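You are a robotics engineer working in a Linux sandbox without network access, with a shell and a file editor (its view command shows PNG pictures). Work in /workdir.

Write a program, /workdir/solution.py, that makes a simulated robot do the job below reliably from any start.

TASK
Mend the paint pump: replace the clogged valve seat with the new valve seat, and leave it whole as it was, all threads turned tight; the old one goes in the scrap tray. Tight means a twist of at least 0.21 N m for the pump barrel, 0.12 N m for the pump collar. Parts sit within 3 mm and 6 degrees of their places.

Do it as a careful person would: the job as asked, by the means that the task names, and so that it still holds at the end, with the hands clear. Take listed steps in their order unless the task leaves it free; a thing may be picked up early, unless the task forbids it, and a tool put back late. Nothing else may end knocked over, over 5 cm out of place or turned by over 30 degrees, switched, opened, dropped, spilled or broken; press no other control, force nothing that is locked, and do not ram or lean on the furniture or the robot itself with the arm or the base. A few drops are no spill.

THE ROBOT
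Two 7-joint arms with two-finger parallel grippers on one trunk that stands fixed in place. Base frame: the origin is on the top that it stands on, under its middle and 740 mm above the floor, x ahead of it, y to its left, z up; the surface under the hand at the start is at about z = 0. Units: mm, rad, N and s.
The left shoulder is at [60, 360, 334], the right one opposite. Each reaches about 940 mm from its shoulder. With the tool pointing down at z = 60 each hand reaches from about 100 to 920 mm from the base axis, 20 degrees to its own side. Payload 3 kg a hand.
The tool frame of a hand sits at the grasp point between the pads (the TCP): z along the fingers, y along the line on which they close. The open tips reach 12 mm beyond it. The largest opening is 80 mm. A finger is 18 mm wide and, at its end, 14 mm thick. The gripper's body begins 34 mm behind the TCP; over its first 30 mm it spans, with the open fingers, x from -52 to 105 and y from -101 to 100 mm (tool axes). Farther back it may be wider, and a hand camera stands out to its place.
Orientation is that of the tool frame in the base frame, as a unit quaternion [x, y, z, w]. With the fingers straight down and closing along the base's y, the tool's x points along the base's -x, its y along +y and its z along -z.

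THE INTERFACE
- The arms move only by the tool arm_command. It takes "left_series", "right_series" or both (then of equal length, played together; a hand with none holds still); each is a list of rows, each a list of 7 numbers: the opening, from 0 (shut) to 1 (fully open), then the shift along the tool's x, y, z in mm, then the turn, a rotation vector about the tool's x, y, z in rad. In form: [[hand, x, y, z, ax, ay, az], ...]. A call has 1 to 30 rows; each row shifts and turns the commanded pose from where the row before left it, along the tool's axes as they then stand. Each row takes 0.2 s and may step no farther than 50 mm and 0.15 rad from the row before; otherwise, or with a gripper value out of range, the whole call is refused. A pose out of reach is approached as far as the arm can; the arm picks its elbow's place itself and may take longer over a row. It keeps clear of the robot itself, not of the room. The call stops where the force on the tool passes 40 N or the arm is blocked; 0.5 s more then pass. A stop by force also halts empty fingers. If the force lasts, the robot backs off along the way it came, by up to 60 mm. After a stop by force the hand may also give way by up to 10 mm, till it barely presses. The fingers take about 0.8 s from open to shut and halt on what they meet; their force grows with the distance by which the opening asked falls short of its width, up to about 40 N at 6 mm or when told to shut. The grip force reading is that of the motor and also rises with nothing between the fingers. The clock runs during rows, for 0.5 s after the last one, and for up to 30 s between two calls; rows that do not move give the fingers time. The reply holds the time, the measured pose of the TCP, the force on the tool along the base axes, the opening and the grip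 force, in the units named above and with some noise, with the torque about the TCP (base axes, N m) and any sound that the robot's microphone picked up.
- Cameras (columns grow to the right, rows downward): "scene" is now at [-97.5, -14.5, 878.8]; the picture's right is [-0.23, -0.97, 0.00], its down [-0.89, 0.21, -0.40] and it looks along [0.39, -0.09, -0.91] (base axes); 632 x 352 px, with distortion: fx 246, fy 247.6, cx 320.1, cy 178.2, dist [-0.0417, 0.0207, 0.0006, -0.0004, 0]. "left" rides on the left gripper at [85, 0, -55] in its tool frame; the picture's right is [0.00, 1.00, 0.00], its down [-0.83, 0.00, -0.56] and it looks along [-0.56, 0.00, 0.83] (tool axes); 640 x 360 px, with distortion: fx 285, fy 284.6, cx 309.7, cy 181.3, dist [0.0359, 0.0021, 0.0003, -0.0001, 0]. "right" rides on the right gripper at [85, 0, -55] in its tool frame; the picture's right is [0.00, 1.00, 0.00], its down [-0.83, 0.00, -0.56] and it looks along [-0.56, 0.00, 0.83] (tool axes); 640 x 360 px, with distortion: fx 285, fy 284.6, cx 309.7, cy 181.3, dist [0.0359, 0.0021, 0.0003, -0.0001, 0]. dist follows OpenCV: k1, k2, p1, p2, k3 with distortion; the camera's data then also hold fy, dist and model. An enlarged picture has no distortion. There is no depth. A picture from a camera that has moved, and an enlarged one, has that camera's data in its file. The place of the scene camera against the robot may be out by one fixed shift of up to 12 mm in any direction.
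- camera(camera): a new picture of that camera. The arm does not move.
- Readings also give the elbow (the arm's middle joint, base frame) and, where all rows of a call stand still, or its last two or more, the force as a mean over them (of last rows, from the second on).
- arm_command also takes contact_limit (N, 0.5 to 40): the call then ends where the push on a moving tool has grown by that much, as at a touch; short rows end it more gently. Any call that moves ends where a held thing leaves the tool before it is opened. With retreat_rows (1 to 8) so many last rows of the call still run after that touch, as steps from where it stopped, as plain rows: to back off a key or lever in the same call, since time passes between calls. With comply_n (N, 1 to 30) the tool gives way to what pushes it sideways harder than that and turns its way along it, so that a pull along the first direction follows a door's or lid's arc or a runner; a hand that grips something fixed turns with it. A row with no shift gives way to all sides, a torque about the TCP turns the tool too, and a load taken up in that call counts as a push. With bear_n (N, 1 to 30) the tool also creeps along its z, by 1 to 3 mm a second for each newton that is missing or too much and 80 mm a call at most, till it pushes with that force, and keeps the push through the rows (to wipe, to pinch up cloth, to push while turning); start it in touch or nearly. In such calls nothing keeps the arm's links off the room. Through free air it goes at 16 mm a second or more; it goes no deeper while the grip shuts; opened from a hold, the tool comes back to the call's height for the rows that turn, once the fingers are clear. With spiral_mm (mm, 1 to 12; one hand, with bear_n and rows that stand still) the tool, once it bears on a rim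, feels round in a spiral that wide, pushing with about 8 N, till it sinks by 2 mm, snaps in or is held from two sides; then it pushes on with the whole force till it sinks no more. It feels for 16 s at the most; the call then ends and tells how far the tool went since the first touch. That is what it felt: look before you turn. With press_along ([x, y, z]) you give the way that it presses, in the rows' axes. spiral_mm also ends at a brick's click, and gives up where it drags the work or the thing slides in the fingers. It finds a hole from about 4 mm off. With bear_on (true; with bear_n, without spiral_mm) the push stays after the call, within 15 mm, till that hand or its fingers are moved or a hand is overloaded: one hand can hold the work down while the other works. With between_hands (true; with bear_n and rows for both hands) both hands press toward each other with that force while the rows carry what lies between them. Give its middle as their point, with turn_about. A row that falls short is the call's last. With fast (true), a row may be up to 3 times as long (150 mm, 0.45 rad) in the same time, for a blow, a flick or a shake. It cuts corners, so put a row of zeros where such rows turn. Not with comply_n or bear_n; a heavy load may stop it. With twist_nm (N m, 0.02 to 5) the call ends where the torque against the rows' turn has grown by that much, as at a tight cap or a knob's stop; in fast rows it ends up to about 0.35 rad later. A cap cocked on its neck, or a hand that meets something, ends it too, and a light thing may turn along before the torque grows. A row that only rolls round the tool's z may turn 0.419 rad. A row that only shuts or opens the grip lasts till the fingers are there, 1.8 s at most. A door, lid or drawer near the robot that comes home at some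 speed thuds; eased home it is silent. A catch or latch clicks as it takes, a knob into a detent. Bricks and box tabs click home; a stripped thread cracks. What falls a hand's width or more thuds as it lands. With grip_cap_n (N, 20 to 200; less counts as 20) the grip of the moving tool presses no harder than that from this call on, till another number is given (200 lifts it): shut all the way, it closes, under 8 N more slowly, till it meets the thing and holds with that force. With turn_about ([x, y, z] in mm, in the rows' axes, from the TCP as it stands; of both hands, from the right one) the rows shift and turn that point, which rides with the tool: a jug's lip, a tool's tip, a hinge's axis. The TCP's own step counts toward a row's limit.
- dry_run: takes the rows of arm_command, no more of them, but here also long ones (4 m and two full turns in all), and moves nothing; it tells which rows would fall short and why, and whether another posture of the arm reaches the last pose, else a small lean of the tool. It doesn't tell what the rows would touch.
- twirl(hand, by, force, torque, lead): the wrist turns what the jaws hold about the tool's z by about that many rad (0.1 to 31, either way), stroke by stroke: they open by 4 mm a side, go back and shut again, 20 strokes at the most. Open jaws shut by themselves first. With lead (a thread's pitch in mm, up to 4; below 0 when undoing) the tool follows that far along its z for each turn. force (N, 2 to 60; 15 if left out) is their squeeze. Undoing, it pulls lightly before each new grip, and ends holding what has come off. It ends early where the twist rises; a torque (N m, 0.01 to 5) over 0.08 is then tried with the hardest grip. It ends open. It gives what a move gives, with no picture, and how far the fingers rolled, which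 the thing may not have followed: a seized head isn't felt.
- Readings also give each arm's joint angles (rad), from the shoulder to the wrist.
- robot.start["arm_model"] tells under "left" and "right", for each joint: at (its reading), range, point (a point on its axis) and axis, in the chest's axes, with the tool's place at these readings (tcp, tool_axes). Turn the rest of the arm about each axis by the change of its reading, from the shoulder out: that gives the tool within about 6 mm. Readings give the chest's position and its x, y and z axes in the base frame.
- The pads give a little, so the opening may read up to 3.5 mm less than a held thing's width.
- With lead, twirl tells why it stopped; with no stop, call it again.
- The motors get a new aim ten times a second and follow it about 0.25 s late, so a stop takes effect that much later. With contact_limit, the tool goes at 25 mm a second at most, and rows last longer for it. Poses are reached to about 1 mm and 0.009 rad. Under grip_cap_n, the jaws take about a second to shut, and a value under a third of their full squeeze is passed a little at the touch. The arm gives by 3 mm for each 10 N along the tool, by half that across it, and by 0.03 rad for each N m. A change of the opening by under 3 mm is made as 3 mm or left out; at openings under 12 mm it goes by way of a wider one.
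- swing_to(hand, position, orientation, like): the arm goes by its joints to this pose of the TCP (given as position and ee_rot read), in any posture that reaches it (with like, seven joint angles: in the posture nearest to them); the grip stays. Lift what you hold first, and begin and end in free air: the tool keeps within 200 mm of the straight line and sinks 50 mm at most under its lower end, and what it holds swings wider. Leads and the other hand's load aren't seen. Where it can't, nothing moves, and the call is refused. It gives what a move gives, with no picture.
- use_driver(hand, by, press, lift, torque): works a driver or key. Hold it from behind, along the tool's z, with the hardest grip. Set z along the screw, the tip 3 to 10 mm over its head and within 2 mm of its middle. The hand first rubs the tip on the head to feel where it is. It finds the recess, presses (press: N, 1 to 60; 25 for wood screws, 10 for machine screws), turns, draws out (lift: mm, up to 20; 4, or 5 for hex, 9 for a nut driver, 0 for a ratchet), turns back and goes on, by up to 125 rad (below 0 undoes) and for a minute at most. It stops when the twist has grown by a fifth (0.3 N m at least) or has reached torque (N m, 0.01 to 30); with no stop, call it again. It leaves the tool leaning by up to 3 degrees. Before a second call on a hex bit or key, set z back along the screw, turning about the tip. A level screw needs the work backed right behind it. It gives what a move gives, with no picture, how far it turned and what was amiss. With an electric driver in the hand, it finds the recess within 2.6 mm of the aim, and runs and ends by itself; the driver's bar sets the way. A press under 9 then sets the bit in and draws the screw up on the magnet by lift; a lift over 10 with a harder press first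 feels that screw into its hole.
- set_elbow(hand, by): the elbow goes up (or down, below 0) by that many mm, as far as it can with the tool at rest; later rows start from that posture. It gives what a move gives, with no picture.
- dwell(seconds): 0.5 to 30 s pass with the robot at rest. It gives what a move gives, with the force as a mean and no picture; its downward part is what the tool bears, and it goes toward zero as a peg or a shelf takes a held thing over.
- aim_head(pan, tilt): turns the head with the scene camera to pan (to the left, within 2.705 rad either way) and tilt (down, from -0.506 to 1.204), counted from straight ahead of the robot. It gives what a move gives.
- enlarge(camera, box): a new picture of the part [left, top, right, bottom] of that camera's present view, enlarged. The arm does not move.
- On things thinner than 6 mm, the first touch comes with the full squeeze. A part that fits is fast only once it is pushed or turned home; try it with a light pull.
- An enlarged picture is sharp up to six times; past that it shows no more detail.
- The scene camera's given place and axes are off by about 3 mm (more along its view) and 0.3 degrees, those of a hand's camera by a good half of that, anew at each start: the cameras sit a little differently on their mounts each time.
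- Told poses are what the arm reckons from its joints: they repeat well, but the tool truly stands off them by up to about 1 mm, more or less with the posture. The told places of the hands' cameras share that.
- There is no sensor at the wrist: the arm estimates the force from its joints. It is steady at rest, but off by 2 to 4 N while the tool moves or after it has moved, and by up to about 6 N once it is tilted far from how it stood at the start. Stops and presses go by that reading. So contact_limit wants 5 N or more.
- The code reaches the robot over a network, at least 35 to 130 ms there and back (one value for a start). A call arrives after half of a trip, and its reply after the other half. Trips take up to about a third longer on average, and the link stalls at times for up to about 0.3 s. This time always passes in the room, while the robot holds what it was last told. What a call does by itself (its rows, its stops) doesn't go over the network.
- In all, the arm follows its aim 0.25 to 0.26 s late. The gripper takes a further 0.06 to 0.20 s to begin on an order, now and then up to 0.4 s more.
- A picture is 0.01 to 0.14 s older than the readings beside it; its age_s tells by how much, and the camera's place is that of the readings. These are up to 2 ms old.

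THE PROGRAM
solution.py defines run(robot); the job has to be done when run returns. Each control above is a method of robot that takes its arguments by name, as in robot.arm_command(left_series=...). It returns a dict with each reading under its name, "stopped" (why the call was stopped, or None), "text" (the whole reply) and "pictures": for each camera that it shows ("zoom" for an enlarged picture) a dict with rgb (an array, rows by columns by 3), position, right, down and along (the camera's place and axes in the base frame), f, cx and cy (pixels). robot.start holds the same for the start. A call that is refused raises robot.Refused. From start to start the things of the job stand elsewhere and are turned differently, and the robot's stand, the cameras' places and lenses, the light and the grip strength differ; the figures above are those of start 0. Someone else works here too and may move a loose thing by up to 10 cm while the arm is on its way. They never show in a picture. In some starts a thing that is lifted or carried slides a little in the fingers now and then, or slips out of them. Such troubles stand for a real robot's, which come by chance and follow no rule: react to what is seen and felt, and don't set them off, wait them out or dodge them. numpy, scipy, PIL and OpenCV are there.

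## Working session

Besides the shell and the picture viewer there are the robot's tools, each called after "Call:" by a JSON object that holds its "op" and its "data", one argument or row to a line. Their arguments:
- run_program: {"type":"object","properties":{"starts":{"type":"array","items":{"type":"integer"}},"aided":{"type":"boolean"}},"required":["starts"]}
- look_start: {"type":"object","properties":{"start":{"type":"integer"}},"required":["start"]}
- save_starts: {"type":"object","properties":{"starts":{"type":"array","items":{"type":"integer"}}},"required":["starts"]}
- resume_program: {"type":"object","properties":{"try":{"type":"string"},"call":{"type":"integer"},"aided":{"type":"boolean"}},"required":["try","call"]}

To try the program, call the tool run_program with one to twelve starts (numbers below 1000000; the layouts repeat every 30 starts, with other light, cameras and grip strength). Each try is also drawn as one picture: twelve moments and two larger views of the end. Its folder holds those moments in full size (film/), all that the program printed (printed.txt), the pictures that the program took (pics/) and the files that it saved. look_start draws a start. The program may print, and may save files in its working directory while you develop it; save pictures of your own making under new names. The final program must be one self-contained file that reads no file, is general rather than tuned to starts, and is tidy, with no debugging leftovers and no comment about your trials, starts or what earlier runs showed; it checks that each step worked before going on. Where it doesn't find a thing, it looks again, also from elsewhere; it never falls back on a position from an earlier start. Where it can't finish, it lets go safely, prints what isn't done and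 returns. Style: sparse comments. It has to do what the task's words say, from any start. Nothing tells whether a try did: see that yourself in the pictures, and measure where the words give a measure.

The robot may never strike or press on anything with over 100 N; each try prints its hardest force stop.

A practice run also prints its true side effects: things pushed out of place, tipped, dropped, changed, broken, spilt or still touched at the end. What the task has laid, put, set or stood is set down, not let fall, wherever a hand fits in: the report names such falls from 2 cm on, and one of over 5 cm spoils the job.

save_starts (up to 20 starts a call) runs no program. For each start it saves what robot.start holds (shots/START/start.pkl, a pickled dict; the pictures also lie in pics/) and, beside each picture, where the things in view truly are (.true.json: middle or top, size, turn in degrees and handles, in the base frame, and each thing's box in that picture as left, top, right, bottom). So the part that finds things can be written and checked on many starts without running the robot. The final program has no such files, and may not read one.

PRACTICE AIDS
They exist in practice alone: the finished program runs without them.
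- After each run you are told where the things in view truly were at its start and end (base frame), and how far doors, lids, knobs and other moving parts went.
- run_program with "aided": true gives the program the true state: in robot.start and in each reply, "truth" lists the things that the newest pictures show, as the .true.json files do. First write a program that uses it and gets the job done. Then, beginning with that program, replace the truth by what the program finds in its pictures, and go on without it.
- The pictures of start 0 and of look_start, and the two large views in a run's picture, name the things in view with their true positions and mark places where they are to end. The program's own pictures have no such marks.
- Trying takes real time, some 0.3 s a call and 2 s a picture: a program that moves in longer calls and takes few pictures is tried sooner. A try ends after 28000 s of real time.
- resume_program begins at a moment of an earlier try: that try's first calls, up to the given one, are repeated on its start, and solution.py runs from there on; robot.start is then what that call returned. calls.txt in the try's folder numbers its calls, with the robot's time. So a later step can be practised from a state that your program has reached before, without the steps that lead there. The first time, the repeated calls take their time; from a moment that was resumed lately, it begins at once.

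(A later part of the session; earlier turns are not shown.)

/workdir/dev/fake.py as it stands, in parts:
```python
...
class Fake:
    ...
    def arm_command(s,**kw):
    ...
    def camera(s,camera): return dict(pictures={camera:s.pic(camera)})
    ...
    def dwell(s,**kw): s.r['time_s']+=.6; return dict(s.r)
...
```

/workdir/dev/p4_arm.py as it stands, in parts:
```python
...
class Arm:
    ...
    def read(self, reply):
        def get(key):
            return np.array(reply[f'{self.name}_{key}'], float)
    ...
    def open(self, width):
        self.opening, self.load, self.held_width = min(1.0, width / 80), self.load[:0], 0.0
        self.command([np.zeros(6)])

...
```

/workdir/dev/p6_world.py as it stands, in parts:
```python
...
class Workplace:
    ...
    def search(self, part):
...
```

```bash
cd /workdir && grep -n "def " dev/a1.py | tr '\n' ' '; echo; ls runs/013_start0 runs/018_start9 runs/012_start0; wc -l runs/013_start*/log.txt runs/01[0-2]_start0/*.txt; grep -n -i "twist" runs/0{0,1}*/printed.txt runs/01*/log.txt | cut -c1-250 | head -60
```

```text
4:def log(*a): 7:def turn(axis, angle): 11:def down(yaw=0., tilt=0.): 14:def block(x,y,z,step=14): 19:def hand_points(w): 23:    def __init__(s,xy,r,top): s.xy=np.array(xy[:2],float); s.r=r; s.top=top 24:    def dist(s,P): 28:    def __init__(s,xy,yaw,half,top,tent=False): s.xy=np.array(xy[:2],float); s.yaw=yaw; s.half=half; s.top=top; s.tent=tent 29:    def dist(s,P): 35:    def __init__(s, robot, side): 40:    def fk(s,q): 46:    def ik(s,p,R): 57:    def sync(s): s.cp=s.p.copy(); s.cR=s.R.copy() 58:    def take(s,r): 63:    def show(s,tag=''): 67:    def cmd(s,rows,**kw): 73:    def line(s,p,R=None,step=30,**kw): 81:    def settle(s,p,R,tol=0.4): 86:    def swing(s,p,R,q=None): 91:    def grip(s,w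,**kw): 94:    def roll(s,by,lead=0,rate=0.4,**kw): 97:    def gap(s,q,w,obs): 107:    def __init__(s,robot): 110:    def note(s,r): 115:    def obstacles(s,skip=None): 120:    def top(s): return max([144]+[PARTS[n][0]+PARTS[n][1] for n in s.stack]) 121:    def travel(s,p,R,held=None): 126:        def free(q0,q1): 142:    def check(s,held): 145:    def grasps(s,foot,n,obs,tilts=(0,),R0=None): 156:    def spot(s,n): 171:    def lower(s,z,held): 175:    def lift_off(s,n,R=None): 182:    def raise_(s,n): 185:    def park(s,n,c,R): 191:    def fetch(s,n): 210:    def insert(s,n,R,rest=0): 224:    def leave(s,n): 227:    def unscrew(s,n,strokes): 244:    def screw(s,n,torque): 259:    def run(s): 294:def run(robot): 
runs/012_start0:
calls.txt
film
film.png
g0.pkl
g2.pkl
log.txt
pics
printed.txt
solution.py

runs/013_start0:
calls.txt
film
film.png
log.txt
pics
printed.txt
solution.py

runs/018_start9:
calls.txt
film
film.png
log.txt
pics
printed.txt
shots.pkl
solution.py
  110 runs/013_start0/log.txt
   98 runs/013_start5/log.txt
    5 runs/013_start7/log.txt
  108 runs/013_start8/log.txt
  115 runs/010_start0/calls.txt
   11 runs/010_start0/log.txt
    0 runs/010_start0/printed.txt
  160 runs/011_start0/calls.txt
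   34 runs/011_start0/log.txt
    0 runs/011_start0/printed.txt
   22 runs/012_start0/calls.txt
   23 runs/012_start0/log.txt
    0 runs/012_start0/printed.txt
  686 total
runs/013_start5/log.txt:86:[twirl] t=396.6 p=[349.4  99.3 204.3] yaw=4.6 z=[-0.1 -0.1] w=58.6 f=[-1.6 -1.  -1.7] tz=0.06 q3=0.04 ['fingers rolled: 1.117', 'strokes: 3', 'stopped: the twist at the wrist rose to the torque asked for']
runs/013_start8/log.txt:85:[twirl] t=418.9 p=[349.2 100.1 204.1] yaw=61.5 z=[0. 0.] w=58.6 f=[-1.5  0.  -2.9] tz=-0.08 q3=0.18 ['fingers rolled: 1.501', 'strokes: 3', 'stopped: the twist at the wrist rose to the torque asked for']
```

```bash
cd /workdir && sed -n 227,258p dev/a1.py; cut -c1-220 runs/013_start5/log.txt | sed -n '1,30p;76,98p'; cat runs/010_start0/log.txt | cut -c1-220;  cat runs/011_start0/log.txt | cut -c1-220
```

```text
    def unscrew(s,n,strokes):
        a=s.a; foot,h,r,tcp,w,_=PARTS[n]; a.grip(w+20); S=4.4
        q=a.ik(np.r_[s.axis,230],down(0)); mid=q[6]-a.rng[6].mean(); R=down(mid-S/2)
        s.travel(np.r_[s.axis,s.top()+25],down(np.pi/2)); a.swing(a.cp,down(mid)); a.roll(S/2)
        for k in range(9):
            rise=k*S*3/2/np.pi
            p=np.r_[s.axis,max(235,foot+tcp+rise) if n=='collar' else foot+tcp+rise]; a.line(p,R); a.settle(p,R,0.6); a.grip(0)
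            s.t0=a.r['time_s']
            if k==0: a.roll(-0.4,3,0.1); a.roll(-S+0.4,3)
            else: a.roll(-S,3)
            a.show('unscrew'); s.check(n)
            if k+1>=strokes:
                z=a.p[2]; a.line(a.cp+UP*3,step=1.5); a.show('pull')
                if a.p[2]-z>2 and a.f[2]>-5: break
                a.line(a.cp-UP*3)
            a.grip(w+20); a.roll(S)
        s.raise_(n)
    def screw(s,n,torque):
        a=s.a; foot,h,r,tcp,w,name=PARTS[n]; S=4.4
        q=a.ik(np.r_[s.axis,230],down(0)); mid=q[6]-a.rng[6].mean(); R=down(mid+S/2)
        z=a.p[2]; by=mid+S/2-np.pi/2
        a.roll(-by); a.show('back')
        for k in range(8):
            a.line(a.cp-UP*1.0)
            r=a.roll(S,3,0.3,twist_nm=0.25); a.show('screw'); 
            o=s.note(s.robot.camera(camera='right')).get(name); log('   now',n,o and (o['centre'],o['tilt'],o['yaw']))
            if r['stopped'] or o['foot_top_z'][0]<=foot+2: break
            a.grip(w+20); z=max(a.p[2],238.5) if n=='collar' else a.p[2]
            a.roll(-S); p=np.r_[s.axis,z]; a.line(p,R); a.settle(p,R,0.6); a.grip(0)
        a.grip(w+20); p=np.r_[s.axis,237 if n=='collar' else foot+tcp]; a.line(p); a.line(p,down(np.pi/2)); a.settle(p,down(np.pi/2))
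        a.take(s.robot.twirl(hand='right',by=6.,force=30,torque=torque,lead=3)); a.sync(); a.show('twirl'); a.g=a.w/80
        a.line(a.cp,down(np.pi/2))
new [466. -21.   0.] 9.595251987951748
tray (np.float64(20.0), array([194.67, -65.83,   4.  ]))
spot head (np.float64(2.9528024488034035), array([194.12, 190.  ,   0.  ]))
[grip head] t=14.7 p=[350.1 100.4 271.9] yaw=90.2 z=[ 0. -0.] w=29.4 f=[ 0.6 -0.3  0.3] tz=0.03 q3=0.28 
[lifted] t=16.0 p=[349.9 100.  305.3] yaw=90.2 z=[0.1 0.1] w=29.4 f=[ 0.  -0.3 -1. ] tz=-0.04 q3=0.28 ['heard: pop']
[parked head dz=0.2] t=22.2 p=[193.9 190.4  16.2] yaw=105.1 z=[ 0.3 -0. ] w=29.4 f=[ 0.7 -0.5  0.5] tz=0.16 q3=0.03 ['stopped in row 6 (right hand): the force on the tool changed by as much as was asked; the commanded po
   held 7.5
spot collar (np.float64(-1.2359877559829933), array([523.87, 146.59,   0.  ]))
[unscrew] t=40.0 p=[350.1  99.8 237.1] yaw=-130.9 z=[0. 0.] w=42.8 f=[ 1.2 -1.7  0.4] tz=0.17 q3=0.31 
[unscrew] t=49.2 p=[350.2 100.  236.7] yaw=-131.1 z=[-0.   0.1] w=43.0 f=[ 0.4 -1.5 -3.9] tz=0.13 q3=0.22 
[unscrew] t=58.2 p=[350.1  99.8 237.3] yaw=-131.2 z=[0. 0.] w=42.0 f=[-1.   0.1  1.4] tz=-0.03 q3=0.25 
[unscrew] t=67.1 p=[350.2  99.8 237.2] yaw=-131.3 z=[ 0.  -0.1] w=43.3 f=[ 0.1 -0.8  0.6] tz=0.05 q3=0.27 
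[pull] t=68.1 p=[350.2  99.8 237.3] yaw=-131.3 z=[ 0.  -0.1] w=43.3 f=[ 0.8  0.6 -7.5] tz=0.03 q3=0.27 
[unscrew] t=77.6 p=[349.6 100.  238.6] yaw=-131.3 z=[ 0.  -0.1] w=42.4 f=[ 0.2 -0.9 -0.2] tz=0.16 q3=0.27 
[pull] t=78.5 p=[349.6 100.1 242. ] yaw=-131.3 z=[ 0.  -0.1] w=42.4 f=[ 0.4 -0.6 -0.4] tz=0.06 q3=0.27 
[lifted] t=80.3 p=[350.2  99.5 294.6] yaw=-131.3 z=[ 0.  -0.1] w=42.4 f=[ 0.3 -1.6 -1.9] tz=0.09 q3=0.28 
[parked collar dz=1.0] t=86.5 p=[526.5 149.4  15. ] yaw=164.8 z=[0.4 0.5] w=42.4 f=[ 0.7 -1.3 -0.6] tz=0.0 q3=0.04 ['the right forearm leant on something, up to 20 N']
   held 8.0
spot plunger (np.float64(3.754234071517132), array([350., -50.,   0.]))
[grip plunger] t=96.4 p=[349.5  99.9 254.5] yaw=90.2 z=[ 0.  -0.2] w=10.9 f=[-0.9  0.9  0.2] tz=0.03 q3=0.05 
[lifted] t=97.7 p=[350.  100.4 287.8] yaw=90.2 z=[ 0.1 -0.2] w=10.9 f=[-0.4  0.8 -1.7] tz=0.0 q3=0.05 
[parked plunger dz=-0.2] t=103.5 p=[350.1 -49.9  50.8] yaw=90.1 z=[ 0. -0.] w=10.9 f=[ 0.5 -0.9  1.9] tz=0.05 q3=-0.00 ['stopped in row 6 (right hand): the force on the tool changed by as much as was asked; the commanded
   held 7.099999999999994
spot barrel (np.float64(4.0), array([477.28, 227.28,   0.  ]))
[unscrew] t=120.2 p=[349.8  99.9 207.1] yaw=-131.3 z=[-0.1 -0. ] w=38.2 f=[-1.  -7.  -0.5] tz=0.02 q3=0.44 
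[unscrew] t=129.1 p=[349.8  99.8 209.3] yaw=-131.1 z=[ 0.1 -0.2] w=38.4 f=[-0.3 -0.5  1. ] tz=0.0 q3=0.45 
[unscrew] t=138.9 p=[349.7  99.8 210.9] yaw=-131.0 z=[ 0.  -0.1] w=37.6 f=[-0.1 -0.3 -7. ] tz=0.09 q3=0.45 
[unscrew] t=148.8 p=[349.9 100.  213.2] yaw=-131.1 z=[-0.2 -0.2] w=38.6 f=[ 1.3 -0.6 -3.7] tz=0.03 q3=0.46 
[unscrew] t=157.8 p=[349.5  99.9 215.2] yaw=-131.2 z=[0. 0.] w=37.8 f=[ 0.5  0.4 -0.9] tz=0.06 q3=0.47 
[unscrew] t=166.2 p=[349.8 100.1 217.6] yaw=-131.2 z=[ 0.1 -0.2] w=38.2 f=[ 0.5 -0.5 -0.5] tz=0.04 q3=0.47 
   held 10.799999999999955
[back] t=329.4 p=[349.7 100.1 213.3] yaw=-131.8 z=[-0.1 -0.2] w=38.0 f=[-0.1 -2.3 -2. ] tz=-0.49 q3=0.28 
[screw] t=335.3 p=[349.8 100.3 211.4] yaw=-23.0 z=[ 0.1 -0.1] w=38.0 f=[-0.1 -1.6 -3.8] tz=0.04 q3=-0.04 
   now barrel ([350.0, 100.0, 185.0], 0, 47.0)
[screw] t=348.6 p=[349.7 100.  210.3] yaw=-23.4 z=[-0.1  0. ] w=38.4 f=[-0.1 -1.3 -0.9] tz=0.03 q3=-0.06 
   now barrel ([350.0, 100.0, 183.0], 0, 154.0)
[screw] t=360.6 p=[349.8 100.2 208.4] yaw=-23.5 z=[ 0.1 -0. ] w=37.4 f=[-0.4 -0.9  3.9] tz=-0.03 q3=-0.07 
   now barrel ([350.0, 100.0, 181.0], 0, -98.0)
[screw] t=372.7 p=[349.9 100.2 205.6] yaw=-23.4 z=[-0.1 -0.1] w=38.4 f=[0.7 0.6 0.2] tz=0.01 q3=-0.08 
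   now barrel ([350.0, 100.0, 179.0], 0, 9.0)
[twirl] t=396.6 p=[349.4  99.3 204.3] yaw=4.6 z=[-0.1 -0.1] w=58.6 f=[-1.6 -1.  -1.7] tz=0.06 q3=0.04 ['fingers rolled: 1.117', 'strokes: 3', 'stopped: the twist at the wrist rose to the torque asked for']
   now barrel ([349.0, 99.0, 178.0], 0, -71.0)
[grip plunger] t=406.9 p=[349.8 -50.4  50.9] yaw=90.2 z=[ 0.1 -0.1] w=11.1 f=[ 0.  -0.7  0. ] tz=0.07 q3=0.02 
[swing stopped] t=409.3 p=[360.9 -40.9 156.5] yaw=90.0 z=[0.4 0.2] w=0.0 f=[-0.4 -0.7 -1.1] tz=0.05 q3=0.06 ['stopped (right hand): the held thing left the tool; the commanded pose is now the measured one']
[DROPPED plunger] t=409.3 p=[360.9 -40.9 156.5] yaw=90.0 z=[0.4 0.2] w=0.0 f=[-0.4 -0.7 -1.1] tz=0.05 q3=0.06 ['stopped (right hand): the held thing left the tool; the commanded pose is now the measured one']
since lift 2.400000000000034
FAIL dropped plunger
    valve seat [349.0, 99.0, 146.0] 0
    pump plunger [414.0, -30.0, 10.0] 98
    pump barrel [349.0, 99.0, 178.0] 0
    pump collar [527.0, 149.0, 8.0] 0
    pump head [200.0, 170.0, 14.0] 0
    clogged valve seat [203.0, -65.0, 14.0] 0
[1] t=269.8 p=[350.3 100.5 309.8] yaw=-179.5 z=[-0.1 -0. ] w=37.5 gf=40.1 f=[0.  1.7 0.4] tq=[-0.11 -0.09 -0.08]  
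[-0.44  0.13  1.48  2.11 -0.15  1.03 -2.03]
    T poppet cage centre=[350.0, 100.0, 165.0] size=[25.0, 25.0, 35.0] yaw=-90.0 tilt=0 foot_top_z=[147.0, 182.0]
    T pump barrel centre=[350.0, 101.0, 282.0] size=[39.0, 39.0, 92.0] yaw=-46.0 tilt=0 foot_top_z=[236.0, 328.0]
[2] t=272.9 p=[350.7 100.3 309.8] yaw=90.3 z=[-0.2 -0.2] w=37.5 gf=39.8 f=[-0.1  0.2 -0.2] tq=[-0.06  0.02  0.15]  
[-0.24  0.05  1.26  2.11 -0.05  1.02 -0.53]
    T poppet cage centre=[350.0, 100.0, 165.0] size=[25.0, 25.0, 35.0] yaw=-90.0 tilt=0 foot_top_z=[147.0, 182.0]
    T pump barrel centre=[351.0, 100.0, 282.0] size=[39.0, 39.0, 92.0] yaw=-136.0 tilt=0 foot_top_z=[236.0, 328.0]
[3] t=275.7 p=[ 300.6 -259.1  310.5] yaw=90.2 z=[-0.2  0.2] w=37.5 gf=39.8 f=[-0.5  1.7 -1. ] tq=[-0.17  0.03 -0.1 ]  
[-0.01 -1.03  0.38  2.9   0.34  1.26 -1.49]
    T pump barrel centre=[301.0, -259.0, 283.0] size=[39.0, 39.0, 92.0] yaw=-136.0 tilt=0 foot_top_z=[237.0, 329.0]
[carry] t=276.2 p=[ 481.5 -268.2  309.4] yaw=90.2 z=[-0.2 -0. ] w=37.5 gf=40.0 f=[ 0.6  0.9 -0.5] tq=[-0.08  0.22 -0.16]  
[set barrel] t=281.0 p=[ 480.3 -269.8   73.9] yaw=90.1 z=[-0.2 -0. ] w=37.5 gf=40.4 f=[-0.8  0.4  0.4] tq=[-0.06 -0.01  0.05] stopped in row 8 (right hand): the force on the tool changed by as much as was asked; the comm
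    T pump barrel centre=[481.0, -270.0, 46.0] size=[39.0, 39.0, 92.0] yaw=-136.0 tilt=0 foot_top_z=[0.0, 92.0]
    T valve seat centre=[371.0, -109.0, 10.0] size=[25.0, 25.0, 20.0] yaw=58.0 tilt=0 foot_top_z=[0.0, 20.0]
    T poppet cage centre=[350.0, 100.0, 165.0] size=[25.0, 25.0, 35.0] yaw=-90.0 tilt=0 foot_top_z=[147.0, 182.0]
    T spring centre=[350.0, 100.0, 189.0] size=[21.0, 20.0, 30.0] yaw=-90.0 tilt=0 foot_top_z=[174.0, 204.0]
    T clogged valve seat centre=[350.0, 100.0, 146.0] size=[25.0, 25.0, 20.0] yaw=-90.0 tilt=0 foot_top_z=[136.0, 156.0]
[spring] t=297.0 p=[350.2 100.1 194.2] yaw=90.2 z=[ 0. -0.] w=19.8 gf=17.8 f=[-0.4  1.2 -0.7] tq=[-0.19  0.09 -0.05]  
    T spring centre=[350.0, 100.0, 189.0] size=[21.0, 20.0, 30.0] yaw=-90.0 tilt=0 foot_top_z=[174.0, 204.0]
[up] t=298.8 p=[349.8  99.9 229.7] yaw=90.2 z=[-0.1  0.1] w=19.8 gf=17.4 f=[-0.2  0.7 -0.8] tq=[-0.14  0.03 -0.12]  
    T valve seat centre=[371.0, -109.0, 10.0] size=[25.0, 25.0, 20.0] yaw=58.0 tilt=0 foot_top_z=[0.0, 20.0]
    T poppet cage centre=[350.0, 100.0, 164.0] size=[25.0, 25.0, 35.0] yaw=-90.0 tilt=0 foot_top_z=[147.0, 182.0]
    T spring centre=[350.0, 100.0, 224.0] size=[21.0, 20.0, 30.0] yaw=-90.0 tilt=0 foot_top_z=[209.0, 239.0]
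    T clogged valve seat centre=[350.0, 100.0, 146.0] size=[25.0, 25.0, 20.0] yaw=-90.0 tilt=0 foot_top_z=[136.0, 156.0]
[carry] t=301.9 p=[ 329.8 -199.1  240.5] yaw=90.0 z=[0.1 0.2] w=19.8 gf=17.8 f=[0.1 1.3 0.2] tq=[-0.13  0.11 -0.02]  
[set spring] t=306.5 p=[ 330.4 -199.7   20.6] yaw=90.2 z=[ 0. -0.] w=19.8 gf=17.5 f=[ 1.  -0.1  0.8] tq=[ 0.    0.25 -0.04] stopped in row 7 (right hand): the force on the tool changed by as much as was asked; the comman
    T spring centre=[330.0, -200.0, 15.0] size=[21.0, 20.0, 30.0] yaw=-90.0 tilt=0 foot_top_z=[0.0, 30.0]
    T poppet cage centre=[350.0, 100.0, 164.0] size=[25.0, 25.0, 35.0] yaw=-90.0 tilt=0 foot_top_z=[147.0, 182.0]
[cage] t=320.4 p=[350.4 100.  165.9] yaw=90.0 z=[-0.1  0.1] w=25.1 gf=19.2 f=[-0.5  1.   0.6] tq=[-0.1   0.14 -0.15]  
[up] t=322.2 p=[350.6 101.1 210. ] yaw=90.0 z=[-0.1  0.1] w=25.1 gf=19.5 f=[ 0.1  0.8 -0.3] tq=[-0.25  0.07 -0.21]  
    T valve seat centre=[371.0, -109.0, 10.0] size=[25.0, 25.0, 20.0] yaw=58.0 tilt=0 foot_top_z=[0.0, 20.0]
    T steel poppet centre=[350.0, 100.0, 159.0] size=[16.0, 16.0, 18.0] yaw=-90.0 tilt=0 foot_top_z=[150.0, 168.0]
    T poppet cage centre=[351.0, 101.0, 208.0] size=[25.0, 25.0, 35.0] yaw=-90.0 tilt=0 foot_top_z=[191.0, 226.0]
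    T clogged valve seat centre=[350.0, 100.0, 146.0] size=[25.0, 25.0, 20.0] yaw=-90.0 tilt=0 foot_top_z=[136.0, 156.0]
[carry] t=325.6 p=[ 330.4 -269.3  210.1] yaw=89.8 z=[0. 0.] w=25.1 gf=19.6 f=[-0.2  1.7  0. ] tq=[-0.13  0.07 -0.1 ]  
[set cage] t=330.0 p=[ 330.2 -269.9   19.4] yaw=89.8 z=[0. 0.] w=25.1 gf=19.6 f=[-0.2  0.9  1.3] tq=[-0.24  0.12  0.06] stopped in row 8 (right hand): the force on the tool changed by as much as was asked; the commanded 
    T poppet cage centre=[330.0, -270.0, 18.0] size=[25.0, 25.0, 35.0] yaw=-90.0 tilt=0 foot_top_z=[0.0, 35.0]
    T valve seat centre=[371.0, -109.0, 10.0] size=[25.0, 25.0, 20.0] yaw=58.0 tilt=0 foot_top_z=[0.0, 20.0]
    T steel poppet centre=[350.0, 100.0, 159.0] size=[16.0, 16.0, 18.0] yaw=-90.0 tilt=0 foot_top_z=[150.0, 168.0]
    T clogged valve seat centre=[350.0, 100.0, 146.0] size=[25.0, 25.0, 20.0] yaw=-90.0 tilt=0 foot_top_z=[136.0, 156.0]
    T valve seat centre=[371.0, -109.0, 10.0] size=[25.0, 25.0, 20.0] yaw=58.0 tilt=0 foot_top_z=[0.0, 20.0]
    T steel poppet centre=[350.0, 100.0, 159.0] size=[16.0, 16.0, 18.0] yaw=-90.0 tilt=0 foot_top_z=[150.0, 168.0]
    T clogged valve seat centre=[350.0, 100.0, 146.0] size=[25.0, 25.0, 20.0] yaw=-90.0 tilt=0 foot_top_z=[136.0, 156.0]
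[-0.81 -0.89  1.68  2.15  1.01  1.14 -1.22]
```

```bash
cd /workdir && grep -n -E "10[3-9]\.|11[0-9]\.[0-9] " runs/013_start5/calls.txt | head -30; ls dev; cat dev/build.py; sed -n 1,40p runs/014_start0/solution.py
```

```text
65:65 103.5 s arm_command
66:66 104.7 s arm_command
67:67 105.6 s arm_command
68:68 107.3 s arm_command
69:69 108.6 s swing_to
70:70 110.2 s swing_to
71:71 111.2 s swing_to
72:72 113.0 s arm_command
73:73 114.0 s arm_command
74:74 114.7 s arm_command
75:75 116.4 s arm_command
76:76 117.7 s arm_command
a1.py
a1base.py
a2.py
build.py
e1.py
e10.py
e11.py
e2.py
e3.py
e4.py
e5.py
e6.py
e7.py
e8.py
e9.py
ed.py
fake.py
fake_hooks.py
kin.py
last.sh
lf.sh
lg.sh
lib0.py
mont.py
p0_log.py
p1_geo.py
p2_shape.py
p3_vis.py
p4_arm.py
p5_find.py
p6_world.py
p7_job.py
st.sh
vt.py
x1.py
x2.py
x20.py
# usage: build.py [final] [extra files...] -> solution.py
import sys,os,re
a=sys.argv[1:]; final=a[:1]==['final']; a=a[final:]
names=['p1_geo']+([] if final else ['p0_log'])+['p2_shape','p3_vis','p4_arm','p5_find','p6_world','p7_job']
s=''.join(open(f'/workdir/dev/{n}.py').read() for n in names+a if os.path.exists(f'/workdir/dev/{n}.py'))
if final: s='\n'.join(l for l in s.split('\n') if not l.rstrip().endswith('# debug')).rstrip()+'\n'; assert 'LOG' not in s
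compile(s,'s','exec'); open('/workdir/solution.py','w').write(s); print(len(s.split('\n')),'lines')
import numpy as np, time, pickle
from scipy.spatial.transform import Rotation as Rot
np.set_printoptions(precision=2, suppress=True, linewidth=200)
def log(*a):
    with open('log.txt','a') as f: print(*a,file=f)
DOWN = np.diag([-1., 1, -1]); UP=np.array([0,0,1.])
def turn(axis, angle):
    x,y,z=axis
    K=np.array([[0,-z,y],[z,0,-x],[-y,x,0]])
    return np.eye(3)+np.sin(angle)*K+(1-np.cos(angle))*K@K
def down(yaw=0., tilt=0.):
    return turn(UP,yaw)@DOWN@turn((0,1,0),tilt)
class Fail(Exception): pass
def block(x,y,z,step=14):
    g=[np.linspace(a,b,max(2,int(np.ceil((b-a)/step))+1)) for a,b in (x,y,z)]
    P=np.stack(np.meshgrid(*g),-1).reshape(-1,3)
    return P[((P==P.min(0))|(P==P.max(0))).any(1)]
BODY=np.vstack([block((-24,24),(-101,101),(-100,-34)),block((-52,-24),(-16,16),(-80,-38)),block((24,102),(-20,20),(-85,-42))])
def hand_points(w):
    f=np.vstack([block((-9,9),(w/2,w/2+14),(-10,12),9),block((-10,10),(w/2+4,w/2+28),(-34,-14),10)])
    return np.vstack([BODY,f,f*[1,-1,1]])
class Cyl:
    def __init__(s,xy,r,top): s.xy=np.array(xy[:2],float); s.r=r; s.top=top
    def dist(s,P):
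        a=np.hypot(P[:,0]-s.xy[0],P[:,1]-s.xy[1])-s.r; b=P[:,2]-s.top
        return np.hypot(np.maximum(a,0),np.maximum(b,0))+np.minimum(np.maximum(a,b),0)
class Box:
    def __init__(s,xy,yaw,half,top,tent=False): s.xy=np.array(xy[:2],float); s.yaw=yaw; s.half=half; s.top=top; s.tent=tent
    def dist(s,P):
        L=np.abs((P[:,:2]-s.xy)@turn(UP,s.yaw)[:2,:2])
        d=np.c_[L-s.half,P[:,2]-s.top]
        if s.tent: d[:,1]=(L[:,1]-s.half[1]*(1-P[:,2]/s.top))*s.top/np.hypot(s.top,s.half[1])-4
        return np.linalg.norm(np.maximum(d,0),axis=1)+np.minimum(d.max(1),0)
class Arm:
    def __init__(s, robot, side):
        s.robot=robot; s.side=side; s.take(robot.start); s.g=1.; s.sync()
        m=robot.start['arm_model'][side]; c=np.array(robot.start['chest position'])
        s.at=np.array(m['at']); s.rng=np.array(m['range']); s.pt=np.array(m['point'])+c; s.ax=np.array(m['axis']); s.ax/=np.linalg.norm(s.ax,axis=1)[:,None]
        s.tcp=np.array(m['tcp'])+c; s.R0=np.array(m['tool_axes']).T; s.sign=s.ax[0,2]
    def fk(s,q):
```

```bash
cd /workdir && cp solution.py /tmp/solution_030.py && cat > solution.py <<'EOF'
import numpy as np
from scipy.spatial.transform import Rotation as Rot
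def log(*a):
    with open('log.txt','a') as f: print(*a,file=f)
def run(robot):
    S=dict(g=0.0,cum=0.0)
    def cmd(rows,**kw): return robot.arm_command(right_series=[[S['g'],*map(float,r)] for r in rows],**kw)
    def show(tag,r):
        r=robot.dwell(seconds=0.6)
        R=Rot.from_quat(r['right_ee_rot']).as_matrix(); yaw=np.degrees(np.arctan2(R[1,1],R[0,1]))
        T={o['name']:o for o in robot.camera(camera='right').get('truth') or []}
        b,t=T.get('pump barrel',{}),T.get('paint tub',{})
        log(tag,f"cmd {np.degrees(S['cum']):.1f} hand {yaw:.1f} tz {r['right_ft_torque'][2]:.2f} fz {r['right_force'][2]:.1f} z {r['right_position'][2]:.1f} barrel {b.get('yaw')} tub {t.get('yaw')}")
        return r['right_ft_torque'][2]
    def roll(a,tag):
        S['cum']+=a
        return show(tag,cmd([[0,0,0,0,0,-a]]))
    show('grip',cmd([[0]*6]))
    show('push',cmd([[0,0,1,0,0,0]]*5))
    for k in range(14): roll(0.025,'undo')
    for lim in (0.35,0.7):
        for k in range(30):
            if roll(-0.025,'do')>lim: break
        for k in range(14): roll(0.025,'undo')
    show('unpush',cmd([[0,0,-1,0,0,0]]*5))
    for k in range(22): roll(-0.025,'free do')
    for k in range(14): roll(0.025,'free undo')
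EOF
```

```text
(no output)
```

Call:
{"op": "resume_program", "data": {
  "try": "013_start5",
  "call": 74,
  "aided": true
}}

```text
start 5: the program ran to its end; ended at 329 s after 327 calls; force stops 0; side effects: pump barrel is still touched; picture: runs/031_start5/film.png
truly, at the start (base frame, mm): valve seat middle [466.0, -21.0, 10.0], turned 120.0 degrees; pump barrel middle [350.0, 100.0, 178.0], turned -90.0 degrees; pump collar middle [350.0, 100.0, 222.0], turned -90.0 degrees; pump head middle [350.0, 79.0, 270.0], turned -90.0 degrees; pump scrap top [176.0, -73.0, 4.0], turned -69.0 degrees; leaflet middle [630.0, -155.0, 133.0], turned -97.0 degrees; easel back leg middle [953.0, 300.0, 553.0], turned to -0.0 degrees (shut 0.0, open 30.0); paint tub middle [350.0, 100.0, 72.0], turned -90.0 degrees; table easel middle [966.0, 448.0, 605.0], turned 175.0 degrees
truly, at the end (base frame, mm): valve seat middle [466.0, -21.0, 10.0], turned 120.0 degrees; pump plunger middle [350.0, -49.0, 32.0], turned -93.0 degrees; pump barrel middle [350.0, 101.0, 178.0], turned -90.0 degrees; pump collar middle [527.0, 149.0, 8.0], turned 26.0 degrees; pump head middle [200.0, 170.0, 14.0], turned -75.0 degrees; pump scrap top [176.0, -73.0, 4.0], turned -69.0 degrees; paint tub middle [350.0, 101.0, 72.0], turned -103.0 degrees; scrap tray middle [176.0, -73.0, 14.0], turned -69.0 degrees; leaflet middle [630.0, -155.0, 133.0], turned -97.0 degrees
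truly, parts that move: easel back leg turns from 0 (shut) to 30 (open) degrees: -0 at the start, -0 to -0 on the way, -0 at the end
```

```bash
cd /workdir && cat runs/031_start5/log.txt
```

```text
grip cmd 0.0 hand 66.6 tz 0.05 fz 1.2 z 205.2 barrel -90.0 tub -90.0
push cmd 0.0 hand 66.6 tz 0.07 fz 12.5 z 205.2 barrel -90.0 tub -90.0
undo cmd 1.4 hand 67.5 tz -0.30 fz 12.3 z 205.2 barrel -89.0 tub -90.0
undo cmd 2.9 hand 68.9 tz -0.32 fz 12.3 z 205.2 barrel -88.0 tub -90.0
undo cmd 4.3 hand 70.4 tz -0.25 fz 12.6 z 205.2 barrel -87.0 tub -90.0
undo cmd 5.7 hand 71.8 tz -0.23 fz 12.6 z 205.2 barrel -85.0 tub -90.0
undo cmd 7.2 hand 73.4 tz -0.21 fz 12.7 z 205.2 barrel -84.0 tub -89.0
undo cmd 8.6 hand 74.6 tz -0.22 fz 12.5 z 205.2 barrel -83.0 tub -89.0
undo cmd 10.0 hand 76.1 tz -0.14 fz 11.3 z 205.1 barrel -81.0 tub -89.0
undo cmd 11.5 hand 77.9 tz -0.12 fz 11.5 z 205.1 barrel -80.0 tub -89.0
undo cmd 12.9 hand 79.2 tz -0.14 fz 11.6 z 205.1 barrel -79.0 tub -89.0
undo cmd 14.3 hand 80.4 tz -0.15 fz 11.6 z 205.1 barrel -77.0 tub -89.0
undo cmd 15.8 hand 82.0 tz -0.14 fz 11.5 z 205.1 barrel -76.0 tub -89.0
undo cmd 17.2 hand 83.6 tz -0.09 fz 11.2 z 205.1 barrel -75.0 tub -89.0
undo cmd 18.6 hand 84.7 tz -0.13 fz 11.0 z 205.1 barrel -74.0 tub -89.0
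undo cmd 20.1 hand 86.3 tz -0.07 fz 10.8 z 205.1 barrel -72.0 tub -89.0
do cmd 18.6 hand 85.6 tz 0.29 fz 10.5 z 205.1 barrel -73.0 tub -89.0
do cmd 17.2 hand 84.6 tz 0.34 fz 10.9 z 205.1 barrel -74.0 tub -89.0
do cmd 15.8 hand 83.1 tz 0.31 fz 11.0 z 205.1 barrel -75.0 tub -89.0
do cmd 14.3 hand 81.5 tz 0.24 fz 10.6 z 205.1 barrel -77.0 tub -89.0
do cmd 12.9 hand 80.2 tz 0.33 fz 10.7 z 205.1 barrel -78.0 tub -89.0
do cmd 11.5 hand 78.9 tz 0.21 fz 10.3 z 205.1 barrel -79.0 tub -89.0
do cmd 10.0 hand 77.4 tz 0.30 fz 10.9 z 205.1 barrel -81.0 tub -89.0
do cmd 8.6 hand 76.0 tz 0.32 fz 11.1 z 205.1 barrel -82.0 tub -89.0
do cmd 7.2 hand 74.4 tz 0.32 fz 11.2 z 205.1 barrel -84.0 tub -89.0
do cmd 5.7 hand 73.1 tz 0.39 fz 10.8 z 205.1 barrel -85.0 tub -89.0
undo cmd 7.2 hand 73.3 tz -0.15 fz 11.0 z 205.1 barrel -85.0 tub -89.0
undo cmd 8.6 hand 74.7 tz -0.24 fz 11.0 z 205.1 barrel -83.0 tub -89.0
undo cmd 10.0 hand 76.4 tz -0.25 fz 10.5 z 205.0 barrel -82.0 tub -89.0
undo cmd 11.5 hand 77.4 tz -0.19 fz 8.9 z 205.0 barrel -81.0 tub -89.0
undo cmd 12.9 hand 79.3 tz -0.10 fz 8.6 z 205.0 barrel -79.0 tub -89.0
undo cmd 14.3 hand 80.5 tz -0.11 fz 11.2 z 205.0 barrel -78.0 tub -89.0
undo cmd 15.8 hand 81.9 tz -0.23 fz 11.1 z 205.0 barrel -77.0 tub -89.0
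undo cmd 17.2 hand 83.6 tz -0.19 fz 10.6 z 205.0 barrel -76.0 tub -89.0
undo cmd 18.6 hand 84.7 tz -0.14 fz 8.2 z 205.0 barrel -75.0 tub -89.0
undo cmd 20.1 hand 86.3 tz -0.11 fz 7.9 z 205.0 barrel -73.0 tub -89.0
undo cmd 21.5 hand 87.8 tz -0.10 fz 7.7 z 205.0 barrel -72.0 tub -89.0
undo cmd 22.9 hand 89.0 tz -0.07 fz 9.7 z 205.0 barrel -71.0 tub -89.0
undo cmd 24.4 hand 90.8 tz -0.01 fz 7.4 z 205.0 barrel -69.0 tub -89.0
undo cmd 25.8 hand 92.1 tz -0.04 fz 8.0 z 205.0 barrel -68.0 tub -89.0
do cmd 24.4 hand 91.3 tz 0.18 fz 7.8 z 205.0 barrel -68.0 tub -89.0
do cmd 22.9 hand 90.0 tz 0.15 fz 8.1 z 205.1 barrel -70.0 tub -89.0
do cmd 21.5 hand 88.7 tz 0.11 fz 7.6 z 205.1 barrel -71.0 tub -89.0
do cmd 20.1 hand 87.1 tz 0.22 fz 7.3 z 205.1 barrel -73.0 tub -89.0
do cmd 18.6 hand 85.8 tz 0.30 fz 9.7 z 205.1 barrel -74.0 tub -89.0
do cmd 17.2 hand 84.6 tz 0.33 fz 8.0 z 205.1 barrel -75.0 tub -89.0
do cmd 15.8 hand 83.0 tz 0.35 fz 9.6 z 205.1 barrel -77.0 tub -89.0
do cmd 14.3 hand 81.6 tz 0.39 fz 8.1 z 205.1 barrel -78.0 tub -89.0
do cmd 12.9 hand 80.0 tz 0.38 fz 8.1 z 205.1 barrel -80.0 tub -89.0
do cmd 11.5 hand 79.0 tz 0.36 fz 7.9 z 205.1 barrel -81.0 tub -89.0
do cmd 10.0 hand 77.5 tz 0.41 fz 7.7 z 205.1 barrel -82.0 tub -89.0
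do cmd 8.6 hand 76.1 tz 0.35 fz 7.8 z 205.1 barrel -83.0 tub -89.0
do cmd 7.2 hand 74.4 tz 0.32 fz 8.0 z 205.1 barrel -85.0 tub -89.0
do cmd 5.7 hand 73.0 tz 0.31 fz 8.5 z 205.1 barrel -86.0 tub -89.0
do cmd 4.3 hand 71.9 tz 0.38 fz 8.8 z 205.1 barrel -87.0 tub -89.0
do cmd 2.9 hand 70.5 tz 0.33 fz 7.8 z 205.1 barrel -89.0 tub -89.0
do cmd 1.4 hand 69.4 tz 0.58 fz 7.7 z 205.1 barrel -90.0 tub -90.0
do cmd 0.0 hand 68.4 tz 0.75 fz 7.7 z 205.1 barrel -90.0 tub -90.0
undo cmd 1.4 hand 68.4 tz 0.00 fz 7.6 z 205.1 barrel -90.0 tub -90.0
undo cmd 2.9 hand 68.9 tz -0.29 fz 7.3 z 205.1 barrel -89.0 tub -90.0
undo cmd 4.3 hand 70.7 tz -0.26 fz 7.0 z 205.0 barrel -88.0 tub -90.0
undo cmd 5.7 hand 71.8 tz -0.32 fz 7.0 z 205.0 barrel -87.0 tub -90.0
undo cmd 7.2 hand 73.2 tz -0.23 fz 7.1 z 205.0 barrel -86.0 tub -90.0
undo cmd 8.6 hand 74.7 tz -0.29 fz 7.4 z 205.0 barrel -84.0 tub -90.0
undo cmd 10.0 hand 76.2 tz -0.28 fz 7.1 z 205.0 barrel -83.0 tub -90.0
undo cmd 11.5 hand 77.7 tz -0.23 fz 7.2 z 205.0 barrel -82.0 tub -90.0
undo cmd 12.9 hand 79.0 tz -0.36 fz 7.1 z 205.0 barrel -81.0 tub -90.0
undo cmd 14.3 hand 80.2 tz -0.34 fz 7.1 z 205.0 barrel -79.0 tub -90.0
undo cmd 15.8 hand 82.2 tz -0.25 fz 6.8 z 205.0 barrel -78.0 tub -90.0
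undo cmd 17.2 hand 83.3 tz -0.17 fz 7.4 z 205.0 barrel -77.0 tub -90.0
undo cmd 18.6 hand 84.8 tz -0.24 fz 7.8 z 205.0 barrel -75.0 tub -90.0
undo cmd 20.1 hand 86.6 tz -0.19 fz 7.8 z 205.0 barrel -74.0 tub -90.0
unpush cmd 20.1 hand 86.7 tz -0.10 fz 0.3 z 205.0 barrel -74.0 tub -90.0
free do cmd 18.6 hand 86.1 tz 0.15 fz -0.1 z 205.0 barrel -75.0 tub -90.0
free do cmd 17.2 hand 84.4 tz 0.22 fz -0.4 z 205.0 barrel -76.0 tub -90.0
free do cmd 15.8 hand 82.9 tz 0.33 fz -0.4 z 205.0 barrel -78.0 tub -90.0
free do cmd 14.3 hand 81.5 tz 0.40 fz -0.1 z 205.0 barrel -79.0 tub -90.0
free do cmd 12.9 hand 80.1 tz 0.37 fz -0.2 z 205.0 barrel -80.0 tub -90.0
free do cmd 11.5 hand 78.9 tz 0.37 fz -0.2 z 205.0 barrel -82.0 tub -90.0
free do cmd 10.0 hand 77.6 tz 0.35 fz -0.6 z 205.0 barrel -83.0 tub -90.0
free do cmd 8.6 hand 75.9 tz 0.38 fz -0.8 z 205.0 barrel -85.0 tub -90.0
free do cmd 7.2 hand 74.3 tz 0.38 fz -0.6 z 204.9 barrel -86.0 tub -90.0
free do cmd 5.7 hand 73.1 tz 0.38 fz -0.6 z 204.9 barrel -87.0 tub -90.0
free do cmd 4.3 hand 71.6 tz 0.38 fz -0.3 z 204.9 barrel -89.0 tub -90.0
free do cmd 2.9 hand 70.2 tz 0.34 fz 0.0 z 204.9 barrel -90.0 tub -90.0
free do cmd 1.4 hand 69.0 tz 0.53 fz -0.5 z 204.9 barrel -91.0 tub -91.0
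free do cmd 0.0 hand 67.4 tz 0.44 fz -3.3 z 204.9 barrel -93.0 tub -93.0
free do cmd -1.4 hand 65.9 tz 0.33 fz -3.4 z 204.9 barrel -94.0 tub -94.0
free do cmd -2.9 hand 64.5 tz 0.32 fz -3.1 z 204.9 barrel -96.0 tub -96.0
free do cmd -4.3 hand 63.2 tz 0.36 fz -3.2 z 204.9 barrel -97.0 tub -97.0
free do cmd -5.7 hand 61.6 tz 0.37 fz -3.6 z 204.9 barrel -99.0 tub -99.0
free do cmd -7.2 hand 60.1 tz 0.33 fz -3.7 z 204.9 barrel -100.0 tub -100.0
free do cmd -8.6 hand 58.4 tz 0.28 fz -4.4 z 205.0 barrel -102.0 tub -102.0
free do cmd -10.0 hand 56.8 tz 0.19 fz -6.4 z 205.0 barrel -104.0 tub -104.0
free do cmd -11.5 hand 55.4 tz 0.25 fz -4.0 z 205.0 barrel -105.0 tub -105.0
free undo cmd -10.0 hand 56.4 tz 0.06 fz -4.9 z 204.9 barrel -104.0 tub -104.0
free undo cmd -8.6 hand 57.7 tz -0.22 fz -3.7 z 204.9 barrel -103.0 tub -104.0
free undo cmd -7.2 hand 59.0 tz -0.23 fz -4.0 z 205.0 barrel -103.0 tub -104.0
free undo cmd -5.7 hand 60.6 tz -0.24 fz -0.7 z 205.1 barrel -103.0 tub -104.0
free undo cmd -4.3 hand 61.8 tz -0.30 fz -0.2 z 205.1 barrel -102.0 tub -104.0
free undo cmd -2.9 hand 63.7 tz -0.28 fz -0.2 z 205.1 barrel -101.0 tub -104.0
free undo cmd -1.4 hand 64.7 tz -0.27 fz -0.3 z 205.1 barrel -100.0 tub -104.0
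free undo cmd -0.0 hand 66.2 tz -0.31 fz -0.1 z 205.1 barrel -98.0 tub -104.0
free undo cmd 1.4 hand 67.6 tz -0.29 fz -0.2 z 205.1 barrel -97.0 tub -104.0
free undo cmd 2.9 hand 69.0 tz -0.26 fz -0.3 z 205.1 barrel -96.0 tub -104.0
free undo cmd 4.3 hand 70.7 tz -0.35 fz -0.7 z 205.2 barrel -94.0 tub -104.0
free undo cmd 5.7 hand 71.8 tz -0.26 fz -0.8 z 205.2 barrel -93.0 tub -103.0
free undo cmd 7.2 hand 73.4 tz -0.18 fz -0.4 z 205.2 barrel -91.0 tub -103.0
free undo cmd 8.6 hand 75.1 tz -0.17 fz 0.1 z 205.2 barrel -90.0 tub -103.0
```

```bash
cd /workdir
cat > dev/tight.py <<'EOF'
import re,sys,glob
for d in sorted(glob.glob(f'/workdir/runs/{sys.argv[1]}_*')):
    L=open(d+'/log.txt').read().replace('np.float64','').split('\n'); on=False; out=[]; tub=bar=None
    for l in L:
        if 'barrel set on' in l: on=True; out=[]
        m=re.search(r"'paint tub', \[([^]]*)\], ([-\d.]+)",l)
        if m: tub=float(m[2]); pos=m[1]
        m=re.search(r"'pump barrel', \[[^]]*\], ([-\d.]+)",l)
        if m: bar=float(m[1])
        m=re.search(r"twist ([-\d.]+) \[(.*)\]",l)
        if m: tz=m[1]; fz=m[2].split()[2]
        m=re.search(r"stroke \[(.*)\] rise ([-\d.]+) ([-\d.]+)",l)
        if m and on:
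            a,al,y=map(float,m[1].split()); out.append((a,al,y,float(m[2]),(bar-tub)%360 if bar is not None else 0,fz))
    k=next((i for i,o in enumerate(out) if o[1]<-0.55),len(out))
    end=next((i for i,o in enumerate(out) if o[0]>0),len(out))
    print(d[-7:],' | '.join(f'{o[0]:.0f}:{o[1]:.1f} r{o[3]:.1f} rel{o[4]:.0f} f{o[5]}' for o in out[max(k-2,0):min(end,k+5)]),'final rel',out and out[-1][4])
EOF
python3 dev/tight.py 030; python3 dev/tight.py 028; grep -h -o "heard: [a-z ,]*" runs/030_*/log.txt | sort | uniq -c
```

```text
_start1 -20:0.2 r0.2 rel176 f4.1 | -20:-0.1 r0.0 rel156 f6. | -20:-1.0 r0.0 rel145 f6.2 | -20:-2.9 r0.0 rel145 f7.7 | -20:-10.4 r0.0 rel145 f6.1 final rel 145.0
start10 -20:0.1 r0.0 rel215 f10. | -20:-0.1 r0.0 rel195 f0.9 | -20:-0.7 r0.0 rel185 f6.5 | -20:-1.9 r0.0 rel184 f2.6 | -20:-9.5 r0.0 rel185 f-2. final rel 185.0
start14 -20:-0.1 r0.7 rel86 f7.8 | -20:-0.2 r0.5 rel66 f4.8 | -20:-3.7 r0.4 rel63 f9.2 | -20:-0.7 r0.4 rel63 f8.8 | -20:-2.0 r0.4 rel63 f4.5 | -20:-15.8 r0.4 rel63 f4. final rel 63.0
start16 -150:0.0 r3.1 rel121 f8.7 | -150:0.1 r1.9 rel332 f9.8 | -98:-0.8 r1.1 rel235 f9.7 | -20:0.5 r1.0 rel215 f9.6 | -20:-0.0 r0.8 rel195 f10.8 | -20:0.0 r0.7 rel175 f5. | -20:0.3 r0.4 rel156 f12.3 final rel 150.0
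start18 -20:-0.1 r0.3 rel158 f6.1 | -20:0.1 r0.2 rel143 f2.8 | -20:-7.8 r0.1 rel142 f3.2 final rel 143.0
_start2 -20:0.0 r0.2 rel167 f1.5 | -20:0.5 r0.1 rel149 f3.1 | -20:-3.5 r0.0 rel149 f6.2 | -20:-6.9 r0.0 rel149 f1.2 final rel 149.0
_start4 -20:-0.1 r0.2 rel114 f13.7 | -20:0.0 r0.1 rel95 f8.9 | -20:-6.0 r0.1 rel93 f-0.1 final rel 93.0
_start5 -20:-0.1 r0.5 rel162 f12.3 | -20:-0.3 r0.4 rel149 f9.4 | -20:-8.5 r0.2 rel149 f4.5 final rel 149.0
_start6 -20:-0.2 r0.2 rel162 f3. | -20:0.0 r0.1 rel143 f5. | -20:-2.4 r0.0 rel137 f6.7 | -20:-3.8 r0.0 rel137 f8.7 final rel 137.0
_start9 -20:-0.1 r0.3 rel173 f1.5 | -20:-0.1 r0.2 rel154 f2.9 | -20:-8.1 r0.0 rel149 f2.6 final rel 149.0
_start0 -22:-0.1 r1.0 rel175 f8.5 | -22:-0.1 r0.8 rel154 f11.2 | -22:-6.7 r0.8 rel149 f10.8 final rel 149.0
start10  final rel []
_start2  final rel []
_start4 -22:0.1 r0.4 rel227 f12.7 | -22:-0.0 r0.2 rel205 f9.1 | -22:-1.3 r0.2 rel186 f9.3 | -22:-4.5 r0.0 rel177 f14.9 | -22:-5.1 r0.0 rel177 f10.5 | -22:-6.0 r0.0 rel178 f10.8 final rel 180.0
      1 heard: thud
```

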